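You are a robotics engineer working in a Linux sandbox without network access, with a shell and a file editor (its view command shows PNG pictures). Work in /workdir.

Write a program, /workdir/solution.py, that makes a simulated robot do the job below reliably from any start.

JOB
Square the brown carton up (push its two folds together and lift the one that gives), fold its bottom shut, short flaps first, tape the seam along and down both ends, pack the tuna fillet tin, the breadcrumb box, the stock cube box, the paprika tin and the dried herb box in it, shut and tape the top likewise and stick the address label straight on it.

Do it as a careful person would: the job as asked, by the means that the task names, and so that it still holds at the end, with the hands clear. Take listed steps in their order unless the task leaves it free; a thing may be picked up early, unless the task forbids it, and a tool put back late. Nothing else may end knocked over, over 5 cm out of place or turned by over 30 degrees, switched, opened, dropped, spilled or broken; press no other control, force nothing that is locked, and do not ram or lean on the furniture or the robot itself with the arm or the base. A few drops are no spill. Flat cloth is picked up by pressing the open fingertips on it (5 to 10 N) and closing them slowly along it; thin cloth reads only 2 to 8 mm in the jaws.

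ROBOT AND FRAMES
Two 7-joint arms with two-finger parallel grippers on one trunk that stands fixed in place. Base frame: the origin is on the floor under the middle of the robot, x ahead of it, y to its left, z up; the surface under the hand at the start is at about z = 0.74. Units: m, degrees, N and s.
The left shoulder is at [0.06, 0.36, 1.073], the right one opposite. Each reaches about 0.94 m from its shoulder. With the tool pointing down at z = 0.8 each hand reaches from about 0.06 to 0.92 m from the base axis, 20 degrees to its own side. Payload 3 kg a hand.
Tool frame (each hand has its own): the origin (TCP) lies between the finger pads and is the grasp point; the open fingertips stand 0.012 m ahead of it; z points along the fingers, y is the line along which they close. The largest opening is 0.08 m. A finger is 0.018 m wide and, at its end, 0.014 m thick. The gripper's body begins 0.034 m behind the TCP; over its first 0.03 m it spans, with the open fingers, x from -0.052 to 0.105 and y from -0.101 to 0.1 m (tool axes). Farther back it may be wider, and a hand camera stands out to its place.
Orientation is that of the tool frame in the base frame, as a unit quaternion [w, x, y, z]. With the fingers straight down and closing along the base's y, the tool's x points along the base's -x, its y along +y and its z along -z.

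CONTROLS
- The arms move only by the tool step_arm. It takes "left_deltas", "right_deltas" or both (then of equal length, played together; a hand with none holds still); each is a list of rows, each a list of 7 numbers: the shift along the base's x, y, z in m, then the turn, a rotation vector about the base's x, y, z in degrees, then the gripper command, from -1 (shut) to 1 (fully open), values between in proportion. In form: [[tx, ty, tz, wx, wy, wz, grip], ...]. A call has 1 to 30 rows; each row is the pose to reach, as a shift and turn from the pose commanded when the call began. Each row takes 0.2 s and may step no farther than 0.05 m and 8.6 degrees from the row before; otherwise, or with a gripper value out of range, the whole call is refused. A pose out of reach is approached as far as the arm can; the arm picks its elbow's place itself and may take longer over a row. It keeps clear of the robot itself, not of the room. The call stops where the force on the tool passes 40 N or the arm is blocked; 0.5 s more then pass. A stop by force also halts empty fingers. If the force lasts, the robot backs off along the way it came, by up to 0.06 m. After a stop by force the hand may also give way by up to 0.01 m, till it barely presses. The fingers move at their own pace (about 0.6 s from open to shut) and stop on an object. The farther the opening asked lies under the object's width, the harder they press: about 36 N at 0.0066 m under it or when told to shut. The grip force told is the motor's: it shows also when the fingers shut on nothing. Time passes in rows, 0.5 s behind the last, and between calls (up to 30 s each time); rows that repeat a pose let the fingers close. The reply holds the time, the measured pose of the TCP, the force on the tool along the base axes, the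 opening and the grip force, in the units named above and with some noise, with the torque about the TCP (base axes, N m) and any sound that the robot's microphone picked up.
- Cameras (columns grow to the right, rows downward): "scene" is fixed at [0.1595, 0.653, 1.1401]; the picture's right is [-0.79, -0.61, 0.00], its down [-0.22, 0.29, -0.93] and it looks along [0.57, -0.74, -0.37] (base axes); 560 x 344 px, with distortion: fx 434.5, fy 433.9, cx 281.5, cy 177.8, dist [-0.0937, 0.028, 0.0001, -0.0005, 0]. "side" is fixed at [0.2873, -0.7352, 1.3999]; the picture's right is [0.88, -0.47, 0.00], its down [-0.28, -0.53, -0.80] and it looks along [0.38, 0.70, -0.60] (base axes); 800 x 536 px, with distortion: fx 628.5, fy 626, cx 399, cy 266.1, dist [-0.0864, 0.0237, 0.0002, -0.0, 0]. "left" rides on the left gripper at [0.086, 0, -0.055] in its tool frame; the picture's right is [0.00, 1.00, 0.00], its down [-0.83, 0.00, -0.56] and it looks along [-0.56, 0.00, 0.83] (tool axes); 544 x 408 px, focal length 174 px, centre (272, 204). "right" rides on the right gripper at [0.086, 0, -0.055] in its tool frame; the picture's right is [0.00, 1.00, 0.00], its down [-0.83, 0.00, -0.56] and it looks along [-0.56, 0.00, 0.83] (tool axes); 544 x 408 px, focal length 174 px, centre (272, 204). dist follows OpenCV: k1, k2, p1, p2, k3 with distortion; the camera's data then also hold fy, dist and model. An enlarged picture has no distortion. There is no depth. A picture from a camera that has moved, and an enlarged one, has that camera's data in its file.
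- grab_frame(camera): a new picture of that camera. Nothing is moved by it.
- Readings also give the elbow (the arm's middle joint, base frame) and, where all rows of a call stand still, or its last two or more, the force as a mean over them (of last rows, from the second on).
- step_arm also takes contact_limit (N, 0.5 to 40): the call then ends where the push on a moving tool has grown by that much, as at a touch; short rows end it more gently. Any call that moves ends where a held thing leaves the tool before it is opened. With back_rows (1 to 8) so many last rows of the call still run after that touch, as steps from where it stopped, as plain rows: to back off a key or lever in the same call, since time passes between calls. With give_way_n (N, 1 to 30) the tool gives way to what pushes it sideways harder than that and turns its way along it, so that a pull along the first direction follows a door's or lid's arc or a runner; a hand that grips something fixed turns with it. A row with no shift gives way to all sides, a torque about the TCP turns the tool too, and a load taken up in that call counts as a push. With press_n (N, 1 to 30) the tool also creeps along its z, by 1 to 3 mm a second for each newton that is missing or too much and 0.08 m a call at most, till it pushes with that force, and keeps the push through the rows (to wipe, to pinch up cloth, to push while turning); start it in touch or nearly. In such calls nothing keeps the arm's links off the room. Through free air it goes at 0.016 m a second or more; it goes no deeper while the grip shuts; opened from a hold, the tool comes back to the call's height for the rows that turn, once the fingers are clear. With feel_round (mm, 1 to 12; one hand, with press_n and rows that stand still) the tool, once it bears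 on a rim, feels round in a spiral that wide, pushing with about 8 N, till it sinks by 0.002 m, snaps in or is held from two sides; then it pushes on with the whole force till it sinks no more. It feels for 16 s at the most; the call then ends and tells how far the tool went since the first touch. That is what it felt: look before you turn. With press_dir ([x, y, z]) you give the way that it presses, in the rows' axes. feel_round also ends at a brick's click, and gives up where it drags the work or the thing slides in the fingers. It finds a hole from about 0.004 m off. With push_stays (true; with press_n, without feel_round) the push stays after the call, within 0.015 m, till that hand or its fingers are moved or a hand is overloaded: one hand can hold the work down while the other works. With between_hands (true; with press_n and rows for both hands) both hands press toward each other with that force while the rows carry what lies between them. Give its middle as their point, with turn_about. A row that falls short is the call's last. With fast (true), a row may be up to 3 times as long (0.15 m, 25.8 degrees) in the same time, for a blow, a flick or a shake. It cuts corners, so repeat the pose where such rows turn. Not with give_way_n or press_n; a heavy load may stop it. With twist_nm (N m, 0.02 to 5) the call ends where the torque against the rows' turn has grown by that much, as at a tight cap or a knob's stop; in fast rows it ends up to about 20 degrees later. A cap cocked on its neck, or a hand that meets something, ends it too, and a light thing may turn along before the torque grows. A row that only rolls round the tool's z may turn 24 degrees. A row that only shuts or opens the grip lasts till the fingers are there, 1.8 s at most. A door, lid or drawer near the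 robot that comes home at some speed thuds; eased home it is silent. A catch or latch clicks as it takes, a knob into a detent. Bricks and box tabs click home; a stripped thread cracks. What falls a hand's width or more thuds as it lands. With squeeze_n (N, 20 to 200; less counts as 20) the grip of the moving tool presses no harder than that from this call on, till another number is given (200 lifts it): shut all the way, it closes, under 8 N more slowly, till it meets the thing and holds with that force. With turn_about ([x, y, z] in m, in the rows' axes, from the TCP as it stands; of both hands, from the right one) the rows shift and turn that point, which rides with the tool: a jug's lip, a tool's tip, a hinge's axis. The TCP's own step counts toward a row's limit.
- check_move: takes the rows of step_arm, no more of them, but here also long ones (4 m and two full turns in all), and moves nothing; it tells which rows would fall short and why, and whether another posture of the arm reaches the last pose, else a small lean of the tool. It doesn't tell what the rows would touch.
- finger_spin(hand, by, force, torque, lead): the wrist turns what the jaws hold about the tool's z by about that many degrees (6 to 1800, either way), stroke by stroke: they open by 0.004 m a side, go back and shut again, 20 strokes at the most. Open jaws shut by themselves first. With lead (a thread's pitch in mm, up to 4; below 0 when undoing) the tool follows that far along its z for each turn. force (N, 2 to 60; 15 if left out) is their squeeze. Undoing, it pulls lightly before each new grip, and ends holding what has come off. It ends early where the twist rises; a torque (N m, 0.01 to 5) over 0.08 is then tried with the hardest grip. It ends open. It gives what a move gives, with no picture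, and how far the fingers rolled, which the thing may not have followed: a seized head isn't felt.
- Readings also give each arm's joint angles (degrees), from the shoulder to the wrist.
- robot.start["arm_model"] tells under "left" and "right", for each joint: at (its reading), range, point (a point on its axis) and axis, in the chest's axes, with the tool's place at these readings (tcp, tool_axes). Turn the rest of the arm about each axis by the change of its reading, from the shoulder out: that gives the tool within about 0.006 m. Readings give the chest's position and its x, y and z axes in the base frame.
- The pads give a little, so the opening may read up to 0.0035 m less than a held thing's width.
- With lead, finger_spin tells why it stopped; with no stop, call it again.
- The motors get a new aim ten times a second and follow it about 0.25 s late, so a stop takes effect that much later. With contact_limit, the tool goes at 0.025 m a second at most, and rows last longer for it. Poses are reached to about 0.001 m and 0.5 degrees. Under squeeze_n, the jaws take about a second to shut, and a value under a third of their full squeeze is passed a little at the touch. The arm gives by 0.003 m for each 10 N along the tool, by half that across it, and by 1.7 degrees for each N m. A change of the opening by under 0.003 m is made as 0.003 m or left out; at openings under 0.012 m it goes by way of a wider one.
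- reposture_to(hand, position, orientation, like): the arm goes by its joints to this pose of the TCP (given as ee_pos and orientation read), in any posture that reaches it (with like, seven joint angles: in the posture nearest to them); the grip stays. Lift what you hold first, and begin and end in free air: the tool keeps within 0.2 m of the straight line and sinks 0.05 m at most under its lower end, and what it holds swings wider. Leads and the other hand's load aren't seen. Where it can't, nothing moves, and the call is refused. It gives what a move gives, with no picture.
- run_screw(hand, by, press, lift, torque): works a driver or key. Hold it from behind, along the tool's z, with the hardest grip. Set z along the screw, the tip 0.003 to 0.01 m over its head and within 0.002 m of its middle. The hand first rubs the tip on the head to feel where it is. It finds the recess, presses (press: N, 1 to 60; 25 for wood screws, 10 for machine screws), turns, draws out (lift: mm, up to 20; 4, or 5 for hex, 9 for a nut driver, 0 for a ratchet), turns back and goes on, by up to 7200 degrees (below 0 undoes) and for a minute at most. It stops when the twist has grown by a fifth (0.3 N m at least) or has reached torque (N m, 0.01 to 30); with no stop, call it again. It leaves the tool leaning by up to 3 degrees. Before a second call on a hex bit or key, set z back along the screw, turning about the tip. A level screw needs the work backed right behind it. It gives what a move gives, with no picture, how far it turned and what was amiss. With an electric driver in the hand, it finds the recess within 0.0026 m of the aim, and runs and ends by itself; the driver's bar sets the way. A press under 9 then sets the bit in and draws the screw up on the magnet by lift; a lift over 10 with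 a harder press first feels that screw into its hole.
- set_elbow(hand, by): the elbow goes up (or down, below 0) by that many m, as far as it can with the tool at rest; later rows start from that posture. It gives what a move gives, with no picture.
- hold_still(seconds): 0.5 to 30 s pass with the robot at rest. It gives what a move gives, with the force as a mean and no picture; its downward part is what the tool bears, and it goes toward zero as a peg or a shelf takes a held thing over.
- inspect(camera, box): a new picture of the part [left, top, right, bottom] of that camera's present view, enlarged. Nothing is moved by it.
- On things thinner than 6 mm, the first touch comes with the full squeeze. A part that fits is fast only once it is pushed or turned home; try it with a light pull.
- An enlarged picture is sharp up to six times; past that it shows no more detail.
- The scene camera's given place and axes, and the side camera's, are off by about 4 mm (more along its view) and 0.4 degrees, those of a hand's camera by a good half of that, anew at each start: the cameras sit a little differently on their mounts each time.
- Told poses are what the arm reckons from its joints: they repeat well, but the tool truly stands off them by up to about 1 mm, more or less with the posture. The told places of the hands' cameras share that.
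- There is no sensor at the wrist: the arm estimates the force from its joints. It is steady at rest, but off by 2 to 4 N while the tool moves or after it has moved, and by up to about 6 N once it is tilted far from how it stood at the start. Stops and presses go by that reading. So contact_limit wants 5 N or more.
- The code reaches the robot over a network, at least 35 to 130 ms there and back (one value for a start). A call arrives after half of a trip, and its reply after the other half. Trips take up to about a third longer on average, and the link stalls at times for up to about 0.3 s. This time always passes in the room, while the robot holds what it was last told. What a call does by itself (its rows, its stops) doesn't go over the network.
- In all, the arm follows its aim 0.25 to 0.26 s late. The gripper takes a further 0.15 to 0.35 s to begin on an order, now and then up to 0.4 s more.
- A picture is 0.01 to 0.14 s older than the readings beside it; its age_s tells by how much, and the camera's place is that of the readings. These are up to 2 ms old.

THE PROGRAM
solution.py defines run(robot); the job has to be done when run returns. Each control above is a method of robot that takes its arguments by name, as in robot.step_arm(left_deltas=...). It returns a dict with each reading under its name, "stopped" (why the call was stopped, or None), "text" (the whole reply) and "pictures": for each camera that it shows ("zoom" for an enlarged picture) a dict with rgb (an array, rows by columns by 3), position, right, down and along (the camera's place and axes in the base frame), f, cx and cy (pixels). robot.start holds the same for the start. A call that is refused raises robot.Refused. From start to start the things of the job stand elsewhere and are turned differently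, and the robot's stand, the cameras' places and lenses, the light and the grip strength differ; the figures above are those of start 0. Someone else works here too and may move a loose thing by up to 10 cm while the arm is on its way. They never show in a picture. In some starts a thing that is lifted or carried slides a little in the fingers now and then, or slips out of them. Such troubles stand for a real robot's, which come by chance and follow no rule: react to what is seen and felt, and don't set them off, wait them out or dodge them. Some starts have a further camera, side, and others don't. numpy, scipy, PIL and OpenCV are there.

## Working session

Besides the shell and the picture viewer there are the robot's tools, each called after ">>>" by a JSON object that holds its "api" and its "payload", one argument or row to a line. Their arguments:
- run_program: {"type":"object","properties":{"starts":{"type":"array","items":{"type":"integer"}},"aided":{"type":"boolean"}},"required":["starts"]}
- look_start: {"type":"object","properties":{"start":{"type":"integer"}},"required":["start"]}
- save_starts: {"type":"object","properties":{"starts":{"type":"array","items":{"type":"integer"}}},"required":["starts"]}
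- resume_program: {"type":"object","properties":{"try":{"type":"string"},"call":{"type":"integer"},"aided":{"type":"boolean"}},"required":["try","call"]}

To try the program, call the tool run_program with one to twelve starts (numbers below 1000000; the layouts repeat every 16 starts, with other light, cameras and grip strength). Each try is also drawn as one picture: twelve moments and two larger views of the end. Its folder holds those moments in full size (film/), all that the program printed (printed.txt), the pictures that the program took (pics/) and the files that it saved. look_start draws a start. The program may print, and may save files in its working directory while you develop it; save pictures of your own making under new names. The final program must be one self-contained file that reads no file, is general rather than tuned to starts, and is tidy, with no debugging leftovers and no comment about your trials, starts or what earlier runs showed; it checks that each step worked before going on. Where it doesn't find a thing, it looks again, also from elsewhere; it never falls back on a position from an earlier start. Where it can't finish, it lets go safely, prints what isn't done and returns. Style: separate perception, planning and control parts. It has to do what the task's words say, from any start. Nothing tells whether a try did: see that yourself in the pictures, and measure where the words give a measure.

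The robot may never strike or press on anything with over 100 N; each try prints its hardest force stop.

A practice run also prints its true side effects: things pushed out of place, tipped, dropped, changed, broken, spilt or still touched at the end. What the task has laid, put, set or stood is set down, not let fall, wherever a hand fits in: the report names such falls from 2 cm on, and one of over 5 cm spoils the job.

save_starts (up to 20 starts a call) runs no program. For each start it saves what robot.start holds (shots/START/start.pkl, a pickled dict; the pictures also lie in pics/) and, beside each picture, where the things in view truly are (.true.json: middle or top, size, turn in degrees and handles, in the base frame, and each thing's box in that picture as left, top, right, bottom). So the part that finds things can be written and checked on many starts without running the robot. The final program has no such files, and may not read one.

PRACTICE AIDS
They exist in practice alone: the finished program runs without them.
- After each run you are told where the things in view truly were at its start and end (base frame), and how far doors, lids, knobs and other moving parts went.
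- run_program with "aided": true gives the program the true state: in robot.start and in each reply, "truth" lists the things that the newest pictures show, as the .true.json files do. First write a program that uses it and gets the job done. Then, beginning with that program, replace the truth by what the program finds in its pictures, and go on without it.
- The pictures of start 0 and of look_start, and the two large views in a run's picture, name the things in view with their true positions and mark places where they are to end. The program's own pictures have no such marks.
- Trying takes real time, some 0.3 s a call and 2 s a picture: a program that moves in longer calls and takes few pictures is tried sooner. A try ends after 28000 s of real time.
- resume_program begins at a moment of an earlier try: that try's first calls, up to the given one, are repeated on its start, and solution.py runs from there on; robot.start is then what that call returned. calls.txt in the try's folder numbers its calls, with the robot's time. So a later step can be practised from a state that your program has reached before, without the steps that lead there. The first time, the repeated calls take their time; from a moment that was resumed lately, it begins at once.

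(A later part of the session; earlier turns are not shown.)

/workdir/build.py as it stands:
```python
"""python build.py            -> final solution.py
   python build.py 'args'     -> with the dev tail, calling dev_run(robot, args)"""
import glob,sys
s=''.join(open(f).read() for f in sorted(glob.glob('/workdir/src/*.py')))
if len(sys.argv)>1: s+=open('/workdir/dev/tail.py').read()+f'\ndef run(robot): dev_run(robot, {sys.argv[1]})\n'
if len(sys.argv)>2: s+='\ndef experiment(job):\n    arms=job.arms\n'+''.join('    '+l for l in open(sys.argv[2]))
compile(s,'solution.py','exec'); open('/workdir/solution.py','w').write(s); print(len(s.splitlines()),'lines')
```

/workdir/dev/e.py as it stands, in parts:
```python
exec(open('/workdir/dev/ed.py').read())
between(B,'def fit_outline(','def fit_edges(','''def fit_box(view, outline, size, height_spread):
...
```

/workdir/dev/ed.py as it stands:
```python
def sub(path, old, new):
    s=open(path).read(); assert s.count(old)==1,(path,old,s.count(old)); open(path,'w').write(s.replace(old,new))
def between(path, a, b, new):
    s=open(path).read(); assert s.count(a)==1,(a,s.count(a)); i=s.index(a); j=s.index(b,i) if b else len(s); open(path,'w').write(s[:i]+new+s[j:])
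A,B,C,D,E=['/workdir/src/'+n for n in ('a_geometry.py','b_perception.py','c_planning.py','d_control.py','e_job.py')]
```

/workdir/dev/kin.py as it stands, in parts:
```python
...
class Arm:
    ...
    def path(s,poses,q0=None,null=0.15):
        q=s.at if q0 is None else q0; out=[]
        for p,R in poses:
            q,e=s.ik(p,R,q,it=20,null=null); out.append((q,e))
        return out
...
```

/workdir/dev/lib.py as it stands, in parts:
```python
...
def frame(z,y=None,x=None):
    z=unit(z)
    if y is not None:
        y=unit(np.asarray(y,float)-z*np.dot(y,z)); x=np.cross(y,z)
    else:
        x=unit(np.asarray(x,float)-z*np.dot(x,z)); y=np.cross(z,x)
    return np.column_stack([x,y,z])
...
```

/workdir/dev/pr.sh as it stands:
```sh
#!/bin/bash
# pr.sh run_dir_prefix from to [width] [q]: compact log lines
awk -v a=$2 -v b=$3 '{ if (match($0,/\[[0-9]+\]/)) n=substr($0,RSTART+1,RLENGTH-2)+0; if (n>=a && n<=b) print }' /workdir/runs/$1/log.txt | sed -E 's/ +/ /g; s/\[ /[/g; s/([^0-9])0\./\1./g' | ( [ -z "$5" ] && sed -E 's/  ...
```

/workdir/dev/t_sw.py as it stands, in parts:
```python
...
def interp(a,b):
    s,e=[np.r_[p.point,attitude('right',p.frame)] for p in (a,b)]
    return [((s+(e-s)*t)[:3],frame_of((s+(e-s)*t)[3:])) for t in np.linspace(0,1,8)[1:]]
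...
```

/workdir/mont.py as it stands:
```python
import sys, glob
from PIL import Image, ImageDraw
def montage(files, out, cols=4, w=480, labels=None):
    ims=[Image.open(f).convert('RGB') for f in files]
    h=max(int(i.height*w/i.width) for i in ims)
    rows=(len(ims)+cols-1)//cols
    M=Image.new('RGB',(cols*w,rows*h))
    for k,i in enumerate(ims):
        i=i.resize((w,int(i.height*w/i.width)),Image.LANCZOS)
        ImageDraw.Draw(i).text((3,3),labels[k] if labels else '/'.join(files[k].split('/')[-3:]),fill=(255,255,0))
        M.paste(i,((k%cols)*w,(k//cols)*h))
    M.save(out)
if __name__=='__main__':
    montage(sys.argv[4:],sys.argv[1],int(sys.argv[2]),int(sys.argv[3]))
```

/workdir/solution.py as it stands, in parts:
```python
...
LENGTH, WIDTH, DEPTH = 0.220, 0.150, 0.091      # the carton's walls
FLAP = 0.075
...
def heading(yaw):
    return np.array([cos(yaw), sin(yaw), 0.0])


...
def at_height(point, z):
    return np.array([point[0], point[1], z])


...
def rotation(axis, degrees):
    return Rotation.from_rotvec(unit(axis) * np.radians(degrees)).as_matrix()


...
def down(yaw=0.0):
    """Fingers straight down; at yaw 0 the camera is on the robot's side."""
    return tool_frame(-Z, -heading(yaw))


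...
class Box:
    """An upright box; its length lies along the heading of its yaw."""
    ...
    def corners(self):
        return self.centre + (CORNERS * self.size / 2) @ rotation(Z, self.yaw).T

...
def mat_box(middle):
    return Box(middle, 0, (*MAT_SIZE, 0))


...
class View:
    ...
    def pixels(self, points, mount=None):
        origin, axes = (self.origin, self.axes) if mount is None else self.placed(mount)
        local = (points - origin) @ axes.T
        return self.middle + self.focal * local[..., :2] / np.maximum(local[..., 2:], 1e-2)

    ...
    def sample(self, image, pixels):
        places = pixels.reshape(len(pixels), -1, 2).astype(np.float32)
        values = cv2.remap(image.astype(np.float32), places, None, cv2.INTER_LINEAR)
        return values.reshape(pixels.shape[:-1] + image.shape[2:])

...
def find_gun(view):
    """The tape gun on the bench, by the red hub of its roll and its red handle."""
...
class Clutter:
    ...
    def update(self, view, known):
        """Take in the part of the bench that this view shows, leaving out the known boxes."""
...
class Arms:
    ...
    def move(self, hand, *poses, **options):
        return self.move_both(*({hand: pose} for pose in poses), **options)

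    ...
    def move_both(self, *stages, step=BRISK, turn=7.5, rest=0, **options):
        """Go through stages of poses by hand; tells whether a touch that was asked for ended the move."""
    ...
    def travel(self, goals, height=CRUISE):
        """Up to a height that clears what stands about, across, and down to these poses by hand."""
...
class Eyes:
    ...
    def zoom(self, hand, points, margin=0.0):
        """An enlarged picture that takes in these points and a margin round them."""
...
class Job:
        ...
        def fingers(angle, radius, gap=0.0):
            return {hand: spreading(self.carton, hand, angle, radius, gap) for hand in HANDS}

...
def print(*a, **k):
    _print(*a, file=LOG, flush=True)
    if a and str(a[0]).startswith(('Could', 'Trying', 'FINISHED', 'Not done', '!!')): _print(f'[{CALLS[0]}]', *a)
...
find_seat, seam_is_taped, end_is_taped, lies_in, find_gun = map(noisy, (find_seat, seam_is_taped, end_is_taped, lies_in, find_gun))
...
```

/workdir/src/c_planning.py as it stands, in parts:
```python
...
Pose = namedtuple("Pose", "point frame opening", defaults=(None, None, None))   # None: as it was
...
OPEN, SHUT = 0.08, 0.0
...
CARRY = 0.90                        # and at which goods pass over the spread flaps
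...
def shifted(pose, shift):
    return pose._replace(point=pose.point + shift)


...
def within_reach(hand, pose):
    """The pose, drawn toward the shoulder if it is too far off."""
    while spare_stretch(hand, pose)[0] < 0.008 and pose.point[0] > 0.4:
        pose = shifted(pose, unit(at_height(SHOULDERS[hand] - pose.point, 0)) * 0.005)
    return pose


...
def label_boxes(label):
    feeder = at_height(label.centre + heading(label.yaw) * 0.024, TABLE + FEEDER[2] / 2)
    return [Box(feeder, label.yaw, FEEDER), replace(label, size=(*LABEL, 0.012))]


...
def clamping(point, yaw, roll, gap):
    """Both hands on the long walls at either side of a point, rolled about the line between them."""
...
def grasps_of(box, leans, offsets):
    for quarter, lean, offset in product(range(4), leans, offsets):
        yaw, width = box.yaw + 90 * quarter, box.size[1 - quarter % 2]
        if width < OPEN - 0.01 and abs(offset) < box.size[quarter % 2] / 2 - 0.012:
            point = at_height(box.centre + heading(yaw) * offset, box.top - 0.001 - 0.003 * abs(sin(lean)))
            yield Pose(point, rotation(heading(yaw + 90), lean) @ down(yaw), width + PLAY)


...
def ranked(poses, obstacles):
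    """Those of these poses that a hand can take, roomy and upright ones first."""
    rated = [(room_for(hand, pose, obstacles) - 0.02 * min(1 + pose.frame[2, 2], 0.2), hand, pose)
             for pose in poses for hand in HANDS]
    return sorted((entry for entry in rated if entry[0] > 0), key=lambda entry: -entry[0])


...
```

View /workdir/v/a.png

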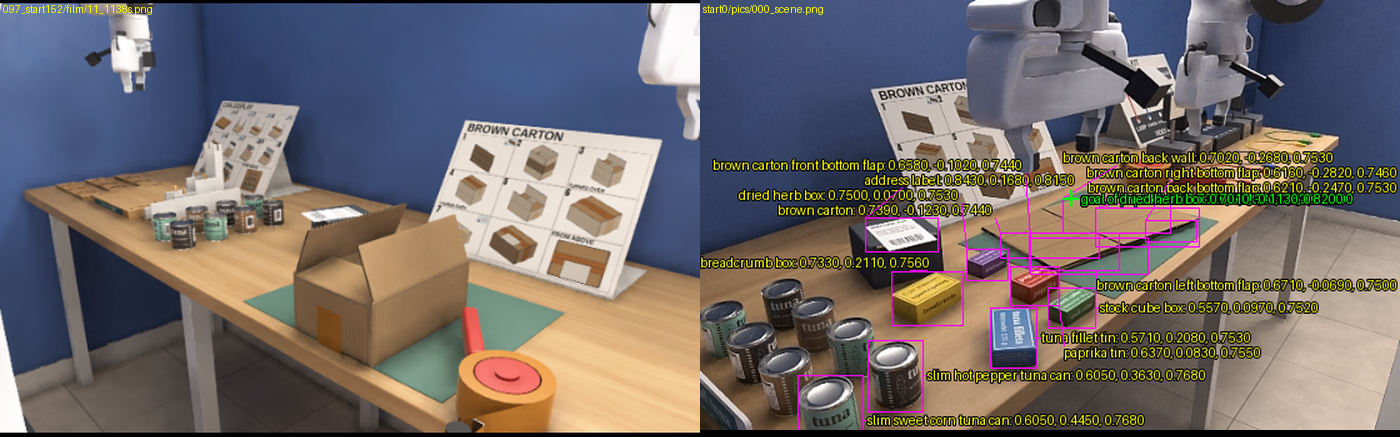

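```bash
cd /workdir && dev/pr.sh 097_start152 372 460 170 | grep -v "^ \[[0-9]*\] \(travel\|search\|park\|back_off\|locate\) " | head -70
```

```text
 LOCATE [372] seen (.6373,-.1958) yaw .0 skew 89.7 flaps [90 90 90 90] s.89 | true None
 find_gun [374] Gun(hub=array([.566, -.41 , .79 ]), yaw=np.float64(-99.41083892099235))
 [375] take_gun R p[.555 -.324 .921] F[-1 0 1] o50 g0 
 find_gun [376] None
 find_gun [378] Gun(hub=array([.566, -.41 , .79 ]), yaw=np.float64(-99.62544812176628))
 [379] take_gun R p[.555 -.324 .922] F[0 0 0] o50 g0 
 find_gun [380] None
 find_gun [382] Gun(hub=array([.566, -.413, .79 ]), yaw=np.float64(-99.62370169195421))
 [383] take_gun R p[.554 -.327 .922] F[-1 0 2] o50 g0 
 find_gun [384] None
 find_gun [386] Gun(hub=array([.566, -.413, .79 ]), yaw=np.float64(-99.8009161867906))
 [387] take_gun R p[.555 -.327 .922] F[-1 1 0] o50 g0 
 find_gun [388] None
 find_gun [390] Gun(hub=array([.566, -.412, .79 ]), yaw=np.float64(-99.94641824576141))
 [391] take_gun R p[.555 -.326 .922] F[0 1 1] o50 g0 
 find_gun [392] None
 find_gun [394] Gun(hub=array([.566, -.412, .79 ]), yaw=np.float64(-100.00340982503658))
 [395] take_gun R p[.555 -.326 .922] F[-1 0 1] o50 g0 
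 find_gun [396] None
 find_gun [398] Gun(hub=array([.565, -.415, .79 ]), yaw=np.float64(-100.1510377565581))
Could not shut and tape the top: the tape gun cannot be grasped.
 [399] let_go L p[.529 -.157 .925] F[0 0 2] o60 g0 
 [400] let_go L p[.639 .621 1.074] F[0 -1 0] o60 g0 
 [401] let_go R p[.64 -.621 1.081] F[0 0 1] o80 g0 
 LOCATE [405] seen (.6366,-.1961) yaw .0 skew 90.0 flaps [83 23 83 22] s.96 | true None
 find_gun [407] Gun(hub=array([.559, -.448, .79 ]), yaw=np.float64(-134.38812354408353))
 find_gun [409] Gun(hub=array([.559, -.448, .79 ]), yaw=np.float64(-134.3913509888495))
 [410] take_gun R p[.619 -.416 1.05 ] F[-1 -1 0] o50 g0 
 [411] take_gun R p[.6 -.371 .921] F[0 -1 0] o50 g0 
 find_gun [412] None
 find_gun [415] Gun(hub=array([.559, -.448, .79 ]), yaw=np.float64(-134.36888780684436))
 [416] take_gun R p[.619 -.415 1.05 ] F[0 -1 0] o50 g0 
 [417] take_gun R p[.599 -.371 .921] F[-2 0 1] o50 g0 
 find_gun [418] None
 find_gun [421] Gun(hub=array([.559, -.448, .79 ]), yaw=np.float64(-134.36838578427842))
 [422] take_gun R p[.619 -.416 1.05 ] F[-1 -1 1] o50 g0 
 [423] take_gun R p[.599 -.371 .921] F[-2 -1 0] o50 g0 
 find_gun [424] None
 find_gun [427] Gun(hub=array([.559, -.448, .79 ]), yaw=np.float64(-134.3870335097876))
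 [428] take_gun R p[.619 -.417 1.051] F[0 0 0] o50 g0 
 [429] take_gun R p[.599 -.371 .921] F[-1 0 0] o50 g0 
 find_gun [430] None
 find_gun [433] Gun(hub=array([.559, -.448, .79 ]), yaw=np.float64(-134.38049166880634))
 [434] take_gun R p[.619 -.416 1.051] F[0 -1 1] o50 g0 
 [435] take_gun R p[.599 -.371 .921] F[-2 0 0] o50 g0 
 find_gun [436] None
 find_gun [439] Gun(hub=array([.559, -.448, .79 ]), yaw=np.float64(-134.3792598201816))
 [440] take_gun R p[.619 -.417 1.05 ] F[-1 -1 0] o50 g0 
 [441] take_gun R p[.599 -.371 .921] F[-1 0 0] o50 g0 
 find_gun [442] None
 find_gun [445] Gun(hub=array([.559, -.448, .79 ]), yaw=np.float64(-134.37263817211704))
Could not shut and tape the top: the tape gun cannot be grasped.
 [446] let_go L p[.641 .62 1.08 ] F[0 -1 1] o80 g0 
 [447] let_go R p[.64 -.62 1.08] F[0 -2 2] o80 g0 
 [448] let_go R p[.64 -.62 1.081] F[0 0 -1] o80 g0 
 LOCATE [452] seen (.6372,-.1958) yaw .4 skew 89.7 flaps [83 23 83 22] s.96 | true None
 find_gun [454] Gun(hub=array([.559, -.448, .79 ]), yaw=np.float64(-134.38262353413464))
 find_gun [456] Gun(hub=array([.559, -.448, .79 ]), yaw=np.float64(-134.39501382628774))
 [457] take_gun R p[.619 -.416 1.049] F[-1 -1 1] o50 g0 
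 [458] take_gun R p[.598 -.371 .92 ] F[-1 0 0] o50 g0 
 find_gun [459] None
```

```bash
cd /workdir && ls runs/097_start152/pics | awk 'NR%1==0' | tr '\n' ' ' | cut -c1-2500; grep -n "" runs/097_start152/calls.txt | sed -n '407,414p' | cut -c1-200
```

```text
000_left.json 000_left.png 000_right.json 000_right.png 000_scene.json 000_scene.png 000_side.json 000_side.png 002_left.json 002_left.png 003_right.json 003_right.png 006_zoom.json 006_zoom.png 007_zoom.json 007_zoom.png 009_zoom.json 009_zoom.png 012_zoom.json 012_zoom.png 014_zoom.json 014_zoom.png 022_zoom.json 022_zoom.png 040_zoom.json 040_zoom.png 041_zoom.json 041_zoom.png 058_zoom.json 058_zoom.png 059_zoom.json 059_zoom.png 063_zoom.json 063_zoom.png 064_zoom.json 064_zoom.png 073_zoom.json 073_zoom.png 074_zoom.json 074_zoom.png 086_zoom.json 086_zoom.png 087_zoom.json 087_zoom.png 098_zoom.json 098_zoom.png 099_zoom.json 099_zoom.png 118_zoom.json 118_zoom.png 121_zoom.json 121_zoom.png 123_zoom.json 123_zoom.png 131_right.json 131_right.png 133_right.json 133_right.png 144_right.json 144_right.png 187_right.json 187_right.png 190_right.json 190_right.png 192_right.json 192_right.png 195_right.json 195_right.png 203_zoom.json 203_zoom.png 205_zoom.json 205_zoom.png 206_zoom.json 206_zoom.png 210_zoom.json 210_zoom.png 213_zoom.json 213_zoom.png 232_zoom.json 232_zoom.png 233_zoom.json 233_zoom.png 242_zoom.json 242_zoom.png 243_zoom.json 243_zoom.png 248_zoom.json 248_zoom.png 252_zoom.json 252_zoom.png 264_zoom.json 264_zoom.png 267_zoom.json 267_zoom.png 270_zoom.json 270_zoom.png 283_zoom.json 283_zoom.png 286_zoom.json 286_zoom.png 289_zoom.json 289_zoom.png 301_zoom.json 301_zoom.png 304_zoom.json 304_zoom.png 307_zoom.json 307_zoom.png 319_zoom.json 319_zoom.png 322_zoom.json 322_zoom.png 325_zoom.json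 325_zoom.png 337_zoom.json 337_zoom.png 339_zoom.json 339_zoom.png 352_zoom.json 352_zoom.png 355_zoom.json 355_zoom.png 356_zoom.json 356_zoom.png 366_zoom.json 366_zoom.png 367_zoom.json 367_zoom.png 377_zoom.json 377_zoom.png 378_zoom.json 378_zoom.png 397_zoom.json 397_zoom.png 399_zoom.json 399_zoom.png 401_zoom.json 401_zoom.png 409_right.json 409_right.png 411_right.json 411_right.png 413_right.json 413_right.png 415_right.json 415_right.png 421_zoom.json 421_zoom.png 423_zoom.json 423_zoom.png 425_zoom.json 425_zoom.png 427_zoom.json 427_zoom.png 430_zoom.json 430_zoom.png 432_zoom.json 432_zoom.png 434_zoom.json 434_zoom.png 436_zoom.json 436_zoom.png 438_zoom.json 438_zoom.png 440_zoom.json 440_zoom.png 442_zoom.json 442_zoom.png 444_zoom.json 444_zoom.png 446_zoom.json 446_zoom.png 448_zoom.json 448_zoom.png 454_zoom.json 454_zoom.png 455_zoom.json 455_zoom.png 458_zoom.json 458_zoom.png 460_zoom.json 460_zoom.png 463_zoom.json 4
407:407 890.8 s inspect
408:408 892.0 s step_arm
409:409 892.2 s inspect
410:410 897.2 s step_arm
411:411 903.2 s step_arm
412:412 903.3 s inspect
413:413 909.0 s step_arm
414:414 911.8 s step_arm
```

```bash
cd /workdir && ls runs/097_start152/pics/*.png | sed -n '/45[0-9]_/,$p' | head -12 | tr '\n' ' '; python mont.py v/a.png 2 640 runs/097_start152/pics/460_zoom.png runs/097_start152/pics/463_zoom.png runs/097_start152/pics/423_zoom.png runs/097_start152/pics/425_zoom.png
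```

```text
runs/097_start152/pics/454_zoom.png runs/097_start152/pics/455_zoom.png runs/097_start152/pics/458_zoom.png runs/097_start152/pics/460_zoom.png runs/097_start152/pics/463_zoom.png runs/097_start152/pics/466_zoom.png runs/097_start152/pics/469_zoom.png runs/097_start152/pics/473_zoom.png runs/097_start152/pics/476_zoom.png runs/097_start152/pics/479_zoom.png runs/097_start152/pics/482_zoom.png runs/097_start152/pics/485_zoom.png 
```

View /workdir/v/a.png

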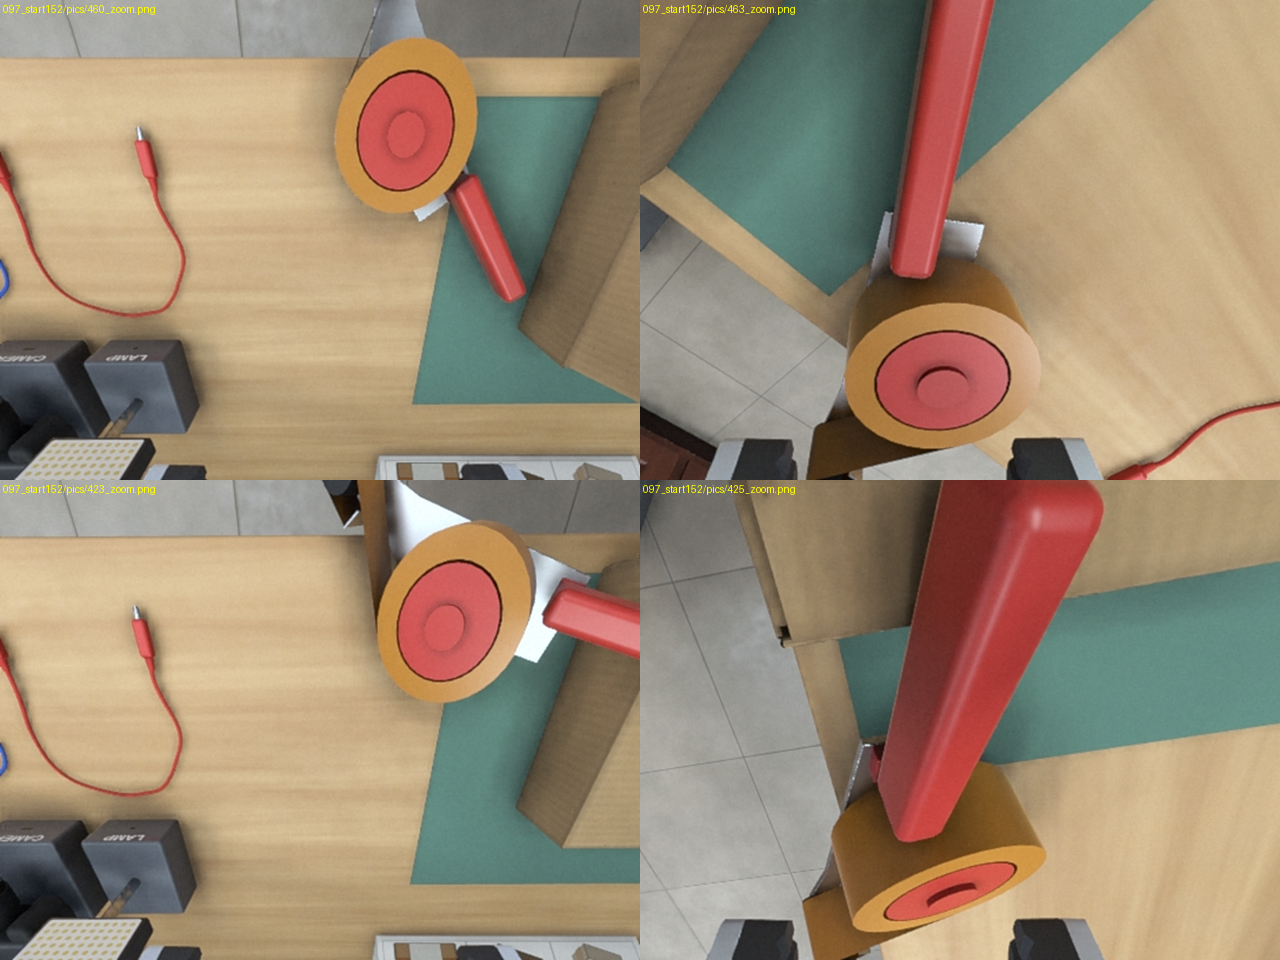

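```bash
cd /workdir && python build.py && python - <<'E'
import ast,re
s=open('solution.py').read()
t=ast.parse(s)
names=[]
for n in ast.walk(t):
    if isinstance(n,(ast.FunctionDef,ast.ClassDef)): names.append(n.name)
for n in t.body:
    if isinstance(n,ast.Assign):
        for tg in n.targets:
            for m in ast.walk(tg):
                if isinstance(m,ast.Name): names.append(m.id)
    if isinstance(n,(ast.Import,ast.ImportFrom)):
        names+= [a.asname or a.name for a in n.names]
for nm in names:
    if len(re.findall(r'\b'+re.escape(nm)+r'\b',s))<2: print('unused',nm)
print(len(s.splitlines()), max(map(len,s.splitlines())), sum(len(l)>130 for l in s.splitlines()))
E
python -m pyflakes solution.py 2>&1 | head; cat src/a_geometry.py | sed -n 1,120p
```

```text
2046 lines
2046 137 4
python3.13: No module named pyflakes
"""Squares up, folds, tapes, packs, shuts and labels a carton with two arms.

Parts: geometry, perception, planning, control, and the job that joins them.
Lengths are in metres and angles in degrees, in the robot's base frame.
"""
from collections import namedtuple
from contextlib import suppress
from dataclasses import dataclass, replace
from functools import partial
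from itertools import product

import cv2
import numpy as np
from scipy.optimize import least_squares
from scipy.spatial.transform import Rotation

# =============================================================================
# Geometry
# =============================================================================

X, Y, Z = np.eye(3)
HANDS = ("left", "right")
SIDE = {"left": 1, "right": -1}
OTHER = {"left": "right", "right": "left"}

TABLE = 0.740                       # height of the bench
MAT = TABLE + 0.002                 # height of the cutting mat on it
MAT_SIZE = (0.339, 0.409)
CARD_ROW, BACK_EDGE = 0.90, 1.02    # along x: where instruction cards begin, and where loose things end
CARD_WIDTH, CARD_LEAN = 0.41, 25    # of the instruction card behind the mat

BOARD = 0.0035                      # thickness of the cardboard
LENGTH, WIDTH, DEPTH = 0.220, 0.150, 0.091      # the carton's walls
FLAP = 0.075
WALLS = ("far", "left", "near", "right")        # the short ones are far and near

GOODS = {                           # length, width, height, in packing order
    "tuna fillet tin": (0.100, 0.055, 0.027),
    "breadcrumb box": (0.088, 0.052, 0.032),
    "stock cube box": (0.068, 0.034, 0.024),
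    "paprika tin": (0.066, 0.042, 0.030),
    "dried herb box": (0.060, 0.036, 0.026),
}
LABEL = (0.114, 0.076)
LABEL_HEIGHT = TABLE + 0.075        # on its feeder
FEEDER = (0.118, 0.120, 0.075)
ROLL, HUB, ROLLER = 0.054, 0.0368, 0.012        # radii on the tape gun
GUN_TOP = TABLE + 0.050                         # the gun lies on its side
GRIP_FROM_HUB = np.array([-0.073, -0.025, -0.019])
HANDLE_FROM_HUB = np.array([-0.128, -0.025, -0.021])
HANDLE_ENDS = (-0.012, 0.120)                   # along the tool's x, when it is held
ROLLER_FROM_GRIP = np.array([0.1765, -0.036, -0.003])


def sin(degrees):
    return np.sin(np.radians(degrees))


def cos(degrees):
    return np.cos(np.radians(degrees))


def unit(vector):
    return np.asarray(vector, float) / np.linalg.norm(vector)


def heading(yaw):
    return np.array([cos(yaw), sin(yaw), 0.0])


def yaw_of(vector):
    return float(np.degrees(np.arctan2(vector[1], vector[0])))


def wrap(angle, period=360):
    return (angle + period / 2) % period - period / 2


def at_height(point, z):
    return np.array([point[0], point[1], z])


def grid(xs, ys, z):
    return np.stack(np.broadcast_arrays(np.asarray(xs)[:, None], ys, z), axis=-1)


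def rotation(axis, degrees):
    return Rotation.from_rotvec(unit(axis) * np.radians(degrees)).as_matrix()


def turn_between(start, end):
    """Rotation vector, in degrees, that takes one orientation to another."""
    return np.degrees(Rotation.from_matrix(end @ start.T).as_rotvec())


def tool_frame(fingers, camera):
    """Orientation with the fingers along one direction and the camera toward another."""
    z = unit(fingers)
    x = unit(camera - z * (camera @ z))
    return np.column_stack([x, np.cross(z, x), z])


def down(yaw=0.0):
    """Fingers straight down; at yaw 0 the camera is on the robot's side."""
    return tool_frame(-Z, -heading(yaw))


def leaning(outward, tilt):
    """Fingers down, with the hand leaning outward and its camera on the outside."""
    return tool_frame(-Z * cos(tilt) - outward * sin(tilt), outward + Z * 1e-3)


CORNERS = np.array(list(product((-1, 1), repeat=3)))


@dataclass(frozen=True)
class Box:
    """An upright box; its length lies along the heading of its yaw."""
    centre: np.ndarray
    yaw: float
```

```bash
cd /workdir && awk 'length>128 {print FILENAME": "FNR": "$0}' src/*.py
```

```text
src/b_perception.py: 296:     cover = view.sample(view.deep_red, view.pixels(np.array([hub + handle @ rotation(Z, yaw).T for yaw in yaws]))).mean(axis=(1, 2))
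src/c_planning.py: 99:     short = [Box(carton.lid + carton.along * LENGTH / 2 * end + Z * FLAP / 2, carton.yaw, (0.016, WIDTH, FLAP)) for end in (-1, 1)]
src/c_planning.py: 186:     return [Pose(at_height(point, height), down(flat.yaw + 90 + share * turn)) for point, share in ((midway, 0.53), (goal.centre, 1.06))]
src/c_planning.py: 436:             onward = max([-0.04 * path[-1, 0]] + [room for room, _, _ in ranked(grasps_of(goal, (0, 18, -18), (0,)), obstacles)])
src/e_job.py: 73:                 self.clutter.update(view, [*filter(None, self.goods.values()), *label_boxes(self.label), mat_box(self.mat), *carton])
src/e_job.py: 160:         arms.move("right", shifted(grasp, under * 0.01)._replace(opening=0.03), grasp._replace(opening=SHUT), step=0.003, rest=3)
src/e_job.py: 181:         self.arms.move_both(*(fingers(bend, np.interp(bend, (60, 70), (0.058, 0.05))) for bend in (*range(0, angle, 10), angle)),
src/e_job.py: 292:             gun = find_gun(self.eyes.zoom("right", Box(seen.hub - heading(seen.yaw) * 0.05, seen.yaw, (0.24, 0.2, 0)).corners()))
src/e_job.py: 447:         arms.move_both(*(clamping(at_height(start + (goal - start) * share, lift), yaw * (1 - share), roll + 90 * share, squeeze)
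src/e_job.py: 448:                          for share in np.linspace(0, 1, 7)), clamping(goal + Z * 0.01, 0, roll + 90, squeeze), step=0.02, turn=5)
src/e_job.py: 506:         self.arms.travel({plan.hand: within_reach(plan.hand, shifted(plan.grasp, -plan.grasp.frame[:, 2] * 0.11))}, CARRY + 0.06)
src/e_job.py: 533:             arms.move(hand, Pose(at_height(release.point, arms.aim[hand].point[2])), press_n=5, press_dir=[0, 0, -1], step=0.008)
```

```bash
cd /workdir && cp -r src src_bak_110 && python - <<'E'
exec(open('/workdir/dev/ed.py').read())
sub(B,"""    cover = view.sample(view.deep_red, view.pixels(np.array([hub + handle @ rotation(Z, yaw).T for yaw in yaws]))).mean(axis=(1, 2))
""","""    handles = np.array([hub + handle @ rotation(Z, yaw).T for yaw in yaws])
    cover = view.sample(view.deep_red, view.pixels(handles)).mean(axis=(1, 2))
""")
sub(C,"""(0.016, WIDTH, FLAP)) for end in (-1, 1)]""","""(0.016, WIDTH, FLAP))
             for end in (-1, 1)]""")
sub(C,"""down(flat.yaw + 90 + share * turn)) for point, share in""","""down(flat.yaw + 90 + share * turn))
            for point, share in""")
sub(C,"""            onward = max([-0.04 * path[-1, 0]] + [room for room, _, _ in ranked(grasps_of(goal, (0, 18, -18), (0,)), obstacles)])
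""","""            grasps = ranked(grasps_of(goal, (0, 18, -18), (0,)), obstacles)
            onward = max([-0.04 * path[-1, 0]] + [room for room, _, _ in grasps])
""")
sub(E,"""                self.clutter.update(view, [*filter(None, self.goods.values()), *label_boxes(self.label), mat_box(self.mat), *carton])
""","""                known = [*filter(None, self.goods.values()), *label_boxes(self.label), mat_box(self.mat), *carton]
                self.clutter.update(view, known)
""")
sub(E,"""grasp._replace(opening=SHUT), step=0.003, rest=3)""","""grasp._replace(opening=SHUT),
                  step=0.003, rest=3)""")
sub(E,"""        self.arms.move_both(*(fingers(bend, np.interp(bend, (60, 70), (0.058, 0.05))) for bend in (*range(0, angle, 10), angle)),
                            step=0.008, rest=1)""","""        self.arms.move_both(*(fingers(bend, np.interp(bend, (60, 70), (0.058, 0.05)))
                              for bend in (*range(0, angle, 10), angle)), step=0.008, rest=1)""")
sub(E,"""            gun = find_gun(self.eyes.zoom("right", Box(seen.hub - heading(seen.yaw) * 0.05, seen.yaw, (0.24, 0.2, 0)).corners()))
""","""            around = Box(seen.hub - heading(seen.yaw) * 0.05, seen.yaw, (0.24, 0.2, 0))
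            gun = find_gun(self.eyes.zoom("right", around.corners()))
""")
sub(E,"""        arms.move_both(*(clamping(at_height(start + (goal - start) * share, lift), yaw * (1 - share), roll + 90 * share, squeeze)
                         for share in np.linspace(0, 1, 7)), clamping(goal + Z * 0.01, 0, roll + 90, squeeze), step=0.02, turn=5)
""","""        tipping = [clamping(at_height(start + (goal - start) * share, lift), yaw * (1 - share), roll + 90 * share, squeeze)
                   for share in np.linspace(0, 1, 7)]
        arms.move_both(*tipping, clamping(goal + Z * 0.01, 0, roll + 90, squeeze), step=0.02, turn=5)
""")
sub(E,"""        self.arms.travel({plan.hand: within_reach(plan.hand, shifted(plan.grasp, -plan.grasp.frame[:, 2] * 0.11))}, CARRY + 0.06)
""","""        hover = shifted(plan.grasp, -plan.grasp.frame[:, 2] * 0.11)
        self.arms.travel({plan.hand: within_reach(plan.hand, hover)}, CARRY + 0.06)
""")
sub(E,"""            arms.move(hand, Pose(at_height(release.point, arms.aim[hand].point[2])), press_n=5, press_dir=[0, 0, -1], step=0.008)
""","""            goal = Pose(at_height(release.point, arms.aim[hand].point[2]))
            arms.move(hand, goal, press_n=5, press_dir=[0, 0, -1], step=0.008)
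""")
E
sed -n 426,445p src/c_planning.py; python build.py 'first=0,last=99' && python -c "import ast;ast.parse(open('solution.py').read())"
```

```text
        presses += ranked(presses_at(rim[np.argsort(rim[:, 0])[[0, 1, 4]]], leans), obstacles)
    return sorted(presses, key=lambda entry: -entry[0])[:12]


def drags(box, obstacles):
    """Ways to slide a thing, under the fingertips, to where it can be grasped, or at least toward the robot."""
    presses = presses_on(box, obstacles)
    least = min(clearance(solid_points(box), obstacles) - 0.002, 0.006)
    for distance, direction in product((0.025, 0.05, 0.08), range(0, 360, 30)) if presses else ():
        path = np.outer(np.linspace(0.25, 1, 4), heading(direction) * distance)
        goal = replace(box, centre=box.centre + path[-1])
        if goal.centre[0] > 0.54 and clearance(solid_points(box) + path[:, None], obstacles) > least:
            grasps = ranked(grasps_of(goal, (0, 18, -18), (0,)), obstacles)
            onward = max([-0.04 * path[-1, 0]] + [room for room, _, _ in grasps])
            for room, hand, press in presses if onward > 0 else ():
                rooms = [room, onward] + [room_for(hand, shifted(press, shift), obstacles) for shift in path[1::2]]
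                yield Transfer(min(rooms), hand, press, shifted(press, path[-1]))


def alike(first, second):
2204 lines
```

>>> {"api": "run_program", "payload": {
  "starts": [160,161,162,163,164,165,166,167,168,169,170,171]
}}

```text
start 160: the program ran to its end; ended at 961 s after 524 calls; force stops 1, the hardest at 40 N; side effects: none; picture: runs/111_start160/film.png
truly, at the start (base frame, m): brown carton middle [0.739, -0.123, 0.744], turned -105.0 degrees; tuna fillet tin middle [0.571, 0.208, 0.753], turned 135.0 degrees; brown carton inside top [0.701, -0.114, 0.82], turned -105.0 degrees; breadcrumb box middle [0.733, 0.211, 0.756], turned 93.0 degrees; stock cube box middle [0.557, 0.097, 0.752], turned -92.0 degrees; paprika tin middle [0.637, 0.083, 0.755], turned -93.0 degrees; dried herb box middle [0.75, 0.069, 0.753], turned -89.0 degrees; address label middle [0.843, 0.167, 0.815], turned -107.0 degrees; brown carton back bottom flap middle [0.62, -0.247, 0.753], turned to 0.0 degrees (shut 90.0, open 0.0); brown carton back wall middle [0.702, -0.269, 0.753], turned to 178.0 degrees (shut 90.0, open 0.0); brown carton right bottom flap middle [0.615, -0.282, 0.746], turned to -0.0 degrees (shut 90.0, open 0.0); slim sweet corn tuna can middle [0.688, 0.363, 0.768], turned -65.0 degrees; slim hot pepper tuna can middle [0.605, 0.363, 0.768], turned -65.0 degrees; brown carton right wall middle [0.693, -0.303, 0.746], turned to 2.0 degrees (shut 90.0, open 0.0); brown carton front bottom flap middle [0.658, -0.102, 0.744], turned to 0.0 degrees (shut 90.0, open 0.0); brown carton left bottom flap middle [0.671, -0.069, 0.75], turned to 0.0 degrees (shut 90.0, open 0.0)
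truly, at the end (base frame, m): brown carton middle [0.624, -0.074, 0.863], turned 168.0 degrees; tuna fillet tin middle [0.571, 0.208, 0.753], turned 135.0 degrees; brown carton inside top [0.609, -0.149, 0.903], turned 168.0 degrees; breadcrumb box middle [0.733, 0.211, 0.756], turned 93.0 degrees; stock cube box middle [0.557, 0.097, 0.752], turned -92.0 degrees; paprika tin middle [0.637, 0.083, 0.755], turned -93.0 degrees; dried herb box middle [0.75, 0.069, 0.753], turned -89.0 degrees; address label middle [0.843, 0.167, 0.815], turned -107.0 degrees; stepped side middle [0.735, 0.61, 0.835], turned 0.0 degrees; stepped side middle [0.735, 0.565, 0.835], turned 0.0 degrees; header sign middle [0.735, 0.52, 0.778], turned -180.0 degrees; red plug middle [0.575, -0.675, 0.746], turned -90.0 degrees; video lamp middle [0.815, -0.735, 0.842], turned -90.0 degrees; panel rest middle [0.735, 0.565, 0.75], turned -90.0 degrees; red tape gun middle [0.747, -0.531, 0.769], turned 3.0 degrees; slim sweet corn tuna can middle [0.605, 0.445, 0.768], turned -125.0 degrees
truly, parts that move: brown carton back bottom flap turns from 90 (shut) to 0 (open) degrees: 0 at the start, -87.5 to 90.3 on the way, 52.2 at the end; brown carton back wall turns from 90 (shut) to 0 (open) degrees: 178 at the start, 45 to 178 on the way, 90.1 at the end; brown carton right bottom flap turns from 90 (shut) to 0 (open) degrees: -0 at the start, -0 to 119.5 on the way, 87.1 at the end; brown carton right wall turns from 90 (shut) to 0 (open) degrees: 2 at the start, 2 to 135 on the way, 89.9 at the end; brown carton front bottom flap turns from 90 (shut) to 0 (open) degrees: 0 at the start, -88.4 to 90.3 on the way, 52.2 at the end; brown carton left bottom flap turns from 90 (shut) to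 0 (open) degrees: 0 at the start, 0 to 119.9 on the way, 87.1 at the end; brown carton right top flap turns from 90 (shut) to 0 (open) degrees: -0 at the start, -0 to -0 on the way, -0 at the end; brown carton back top flap turns from 90 (shut) to 0 (open) degrees: 0 at the start, -1.3 to 7.1 on the way, -0.8 at the end
[123] Trying again: the tape does not take.
[170] Trying again: the tape does not take.
[217] Trying again: the tape does not take.
[243] Could not shut and tape the bottom: the tape does not cover the seam and both ends.
[290] Trying again: the tape does not take.
[316] Trying again: stopped in row 4 (right hand): the held thing left the tool; the commanded pose is now the measured one.
[352] Trying again: the tape does not take.
[375] Could not shut and tape the bottom: the tape does not cover the seam and both ends.
[405] Trying again: the tape gun has slipped.
[452] Trying again: the tape does not take.
[499] Trying again: the tape does not take.
[523] Could not shut and tape the bottom: the tape does not cover the seam and both ends.

start 161: the program ran to its end; ended at 1043 s after 572 calls; force stops 0; side effects: none; picture: runs/111_start161/film.png
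truly, at the start (base frame, m): brown carton middle [0.673, -0.21, 0.744], turned -84.0 degrees; tuna fillet tin middle [0.571, 0.124, 0.753], turned -96.0 degrees; brown carton inside top [0.634, -0.214, 0.82], turned -84.0 degrees; breadcrumb box middle [0.705, 0.108, 0.756], turned -94.0 degrees; stock cube box middle [0.563, -0.001, 0.752], turned -91.0 degrees; paprika tin middle [0.633, 0.008, 0.755], turned -75.0 degrees; dried herb box middle [0.736, 0.013, 0.753], turned -85.0 degrees; address label middle [0.839, 0.1, 0.815], turned -114.0 degrees; slim sweet corn tuna can middle [0.688, 0.263, 0.768], turned -65.0 degrees; slim hot pepper tuna can middle [0.605, 0.263, 0.768], turned -65.0 degrees; slim sweet pepper tuna can middle [0.771, 0.263, 0.768], turned -125.0 degrees; label feeder middle [0.863, 0.09, 0.777], turned -114.0 degrees; slim sweet pepper tuna can middle [0.688, 0.345, 0.768], turned -45.0 degrees; slim sweet corn tuna can middle [0.605, 0.345, 0.768], turned -125.0 degrees; slim hot pepper tuna can middle [0.854, 0.263, 0.768], turned -125.0 degrees; brown carton back bottom flap middle [0.605, -0.368, 0.753], turned to 0.0 degrees (shut 90.0, open 0.0)
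truly, at the end (base frame, m): brown carton middle [0.63, -0.174, 0.863], turned 168.0 degrees; tuna fillet tin middle [0.571, 0.124, 0.753], turned -96.0 degrees; brown carton inside top [0.615, -0.249, 0.903], turned 168.0 degrees; breadcrumb box middle [0.705, 0.108, 0.756], turned -94.0 degrees; stock cube box middle [0.563, -0.001, 0.752], turned -91.0 degrees; paprika tin middle [0.633, 0.008, 0.755], turned -75.0 degrees; dried herb box middle [0.736, 0.013, 0.753], turned -85.0 degrees; address label middle [0.839, 0.1, 0.815], turned -114.0 degrees; red tape gun middle [0.709, -0.631, 0.769], turned 16.0 degrees; stepped side middle [0.735, 0.51, 0.835], turned 0.0 degrees; stepped side middle [0.735, 0.465, 0.835], turned 0.0 degrees; brown carton back bottom flap middle [0.605, -0.295, 0.932], turned to 52.4 degrees (shut 90.0, open 0.0); brown carton back wall middle [0.599, -0.324, 0.863], turned to 90.2 degrees (shut 90.0, open 0.0); red plug middle [0.576, -0.775, 0.746], turned -90.0 degrees; header sign middle [0.735, 0.42, 0.778], turned -180.0 degrees; panel rest middle [0.735, 0.465, 0.75], turned -90.0 degrees
truly, parts that move: brown carton back bottom flap turns from 90 (shut) to 0 (open) degrees: 0 at the start, -87.8 to 90.3 on the way, 52.4 at the end; brown carton back wall turns from 90 (shut) to 0 (open) degrees: 178 at the start, 45 to 178 on the way, 90.2 at the end; brown carton front bottom flap turns from 90 (shut) to 0 (open) degrees: 0 at the start, -88 to 90.3 on the way, 52.4 at the end; brown carton right bottom flap turns from 90 (shut) to 0 (open) degrees: -0 at the start, -0 to 120.4 on the way, 87.2 at the end; brown carton left bottom flap turns from 90 (shut) to 0 (open) degrees: 0 at the start, 0 to 119.9 on the way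, 87.2 at the end; brown carton right wall turns from 90 (shut) to 0 (open) degrees: 2 at the start, 2 to 135 on the way, 89.8 at the end; brown carton left wall turns from 90 (shut) to 0 (open) degrees: 2 at the start, 2 to 91.9 on the way, 89.8 at the end; brown carton left top flap turns from 90 (shut) to 0 (open) degrees: 0 at the start, 0 to 0 on the way, 0 at the end
[123] Trying again: the tape does not take.
[170] Trying again: the tape does not take.
[217] Trying again: the tape does not take.
[243] Could not shut and tape the bottom: the tape does not cover the seam and both ends.
[290] Trying again: the tape does not take.
[337] Trying again: the tape does not take.
[384] Trying again: the tape does not take.
[407] Could not shut and tape the bottom: the tape does not cover the seam and both ends.
[454] Trying again: the tape does not take.
[501] Trying again: the tape does not take.
[548] Trying again: the tape does not take.
[571] Could not shut and tape the bottom: the tape does not cover the seam and both ends.

start 162: the program ran to its end; ended at 1415 s after 701 calls; force stops 0; side effects: none; picture: runs/111_start162/film.png
truly, at the start (base frame, m): brown carton middle [0.71, -0.241, 0.744], turned -57.0 degrees; tuna fillet tin middle [0.567, 0.155, 0.753], turned 94.0 degrees; brown carton inside top [0.677, -0.262, 0.82], turned -57.0 degrees; breadcrumb box middle [0.68, 0.085, 0.756], turned -113.0 degrees; stock cube box middle [0.661, -0.015, 0.752], turned 171.0 degrees; paprika tin middle [0.803, 0.174, 0.755], turned 84.0 degrees; dried herb box middle [0.556, 0.007, 0.753], turned 7.0 degrees; address label middle [0.785, 0.039, 0.815], turned -101.0 degrees; brown carton left bottom flap middle [0.624, -0.254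, 0.75], turned to 0.0 degrees (shut 90.0, open 0.0); slim hot pepper tuna can middle [0.605, 0.263, 0.768], turned -65.0 degrees; brown carton front bottom flap middle [0.639, -0.286, 0.744], turned to 0.0 degrees (shut 90.0, open 0.0); slim sweet corn tuna can middle [0.688, 0.263, 0.768], turned -65.0 degrees; brown carton left wall middle [0.691, -0.211, 0.75], turned to 2.0 degrees (shut 90.0, open 0.0); label feeder middle [0.81, 0.034, 0.777], turned -101.0 degrees; slim sweet pepper tuna can middle [0.771, 0.263, 0.768], turned -125.0 degrees; slim sweet corn tuna can middle [0.605, 0.345, 0.768], turned -125.0 degrees
truly, at the end (base frame, m): brown carton middle [0.629, -0.212, 0.789], turned 2.0 degrees; tuna fillet tin middle [0.687, -0.288, 0.763], turned 2.0 degrees; brown carton inside top [0.632, -0.289, 0.75], turned 2.0 degrees; breadcrumb box middle [0.586, -0.291, 0.766], turned 1.0 degrees; stock cube box middle [0.636, -0.34, 0.757], turned -177.0 degrees; paprika tin middle [0.644, -0.298, 0.792], turned 93.0 degrees; dried herb box middle [0.632, -0.238, 0.758], turned 3.0 degrees; address label middle [0.639, -0.258, 0.837], turned -87.0 degrees; brown carton back top flap middle [0.634, -0.327, 0.835], turned to 90.0 degrees (shut 90.0, open 0.0); brown carton front top flap middle [0.631, -0.25, 0.835], turned to 90.3 degrees (shut 90.0, open 0.0); brown carton right top flap middle [0.706, -0.286, 0.831], turned to 90.0 degrees (shut 90.0, open 0.0); brown carton left top flap middle [0.559, -0.292, 0.831], turned to 90.0 degrees (shut 90.0, open 0.0); brown carton back wall middle [0.636, -0.366, 0.789], turned to 90.1 degrees (shut 90.0, open 0.0); brown carton right wall middle [0.744, -0.284, 0.789], turned to 89.9 degrees (shut 90.0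, open 0.0); brown carton left wall middle [0.521, -0.294, 0.789], turned to 89.9 degrees (shut 90.0, open 0.0); brown carton front bottom flap middle [0.631, -0.25, 0.744], turned to 90.0 degrees (shut 90.0, open 0.0)
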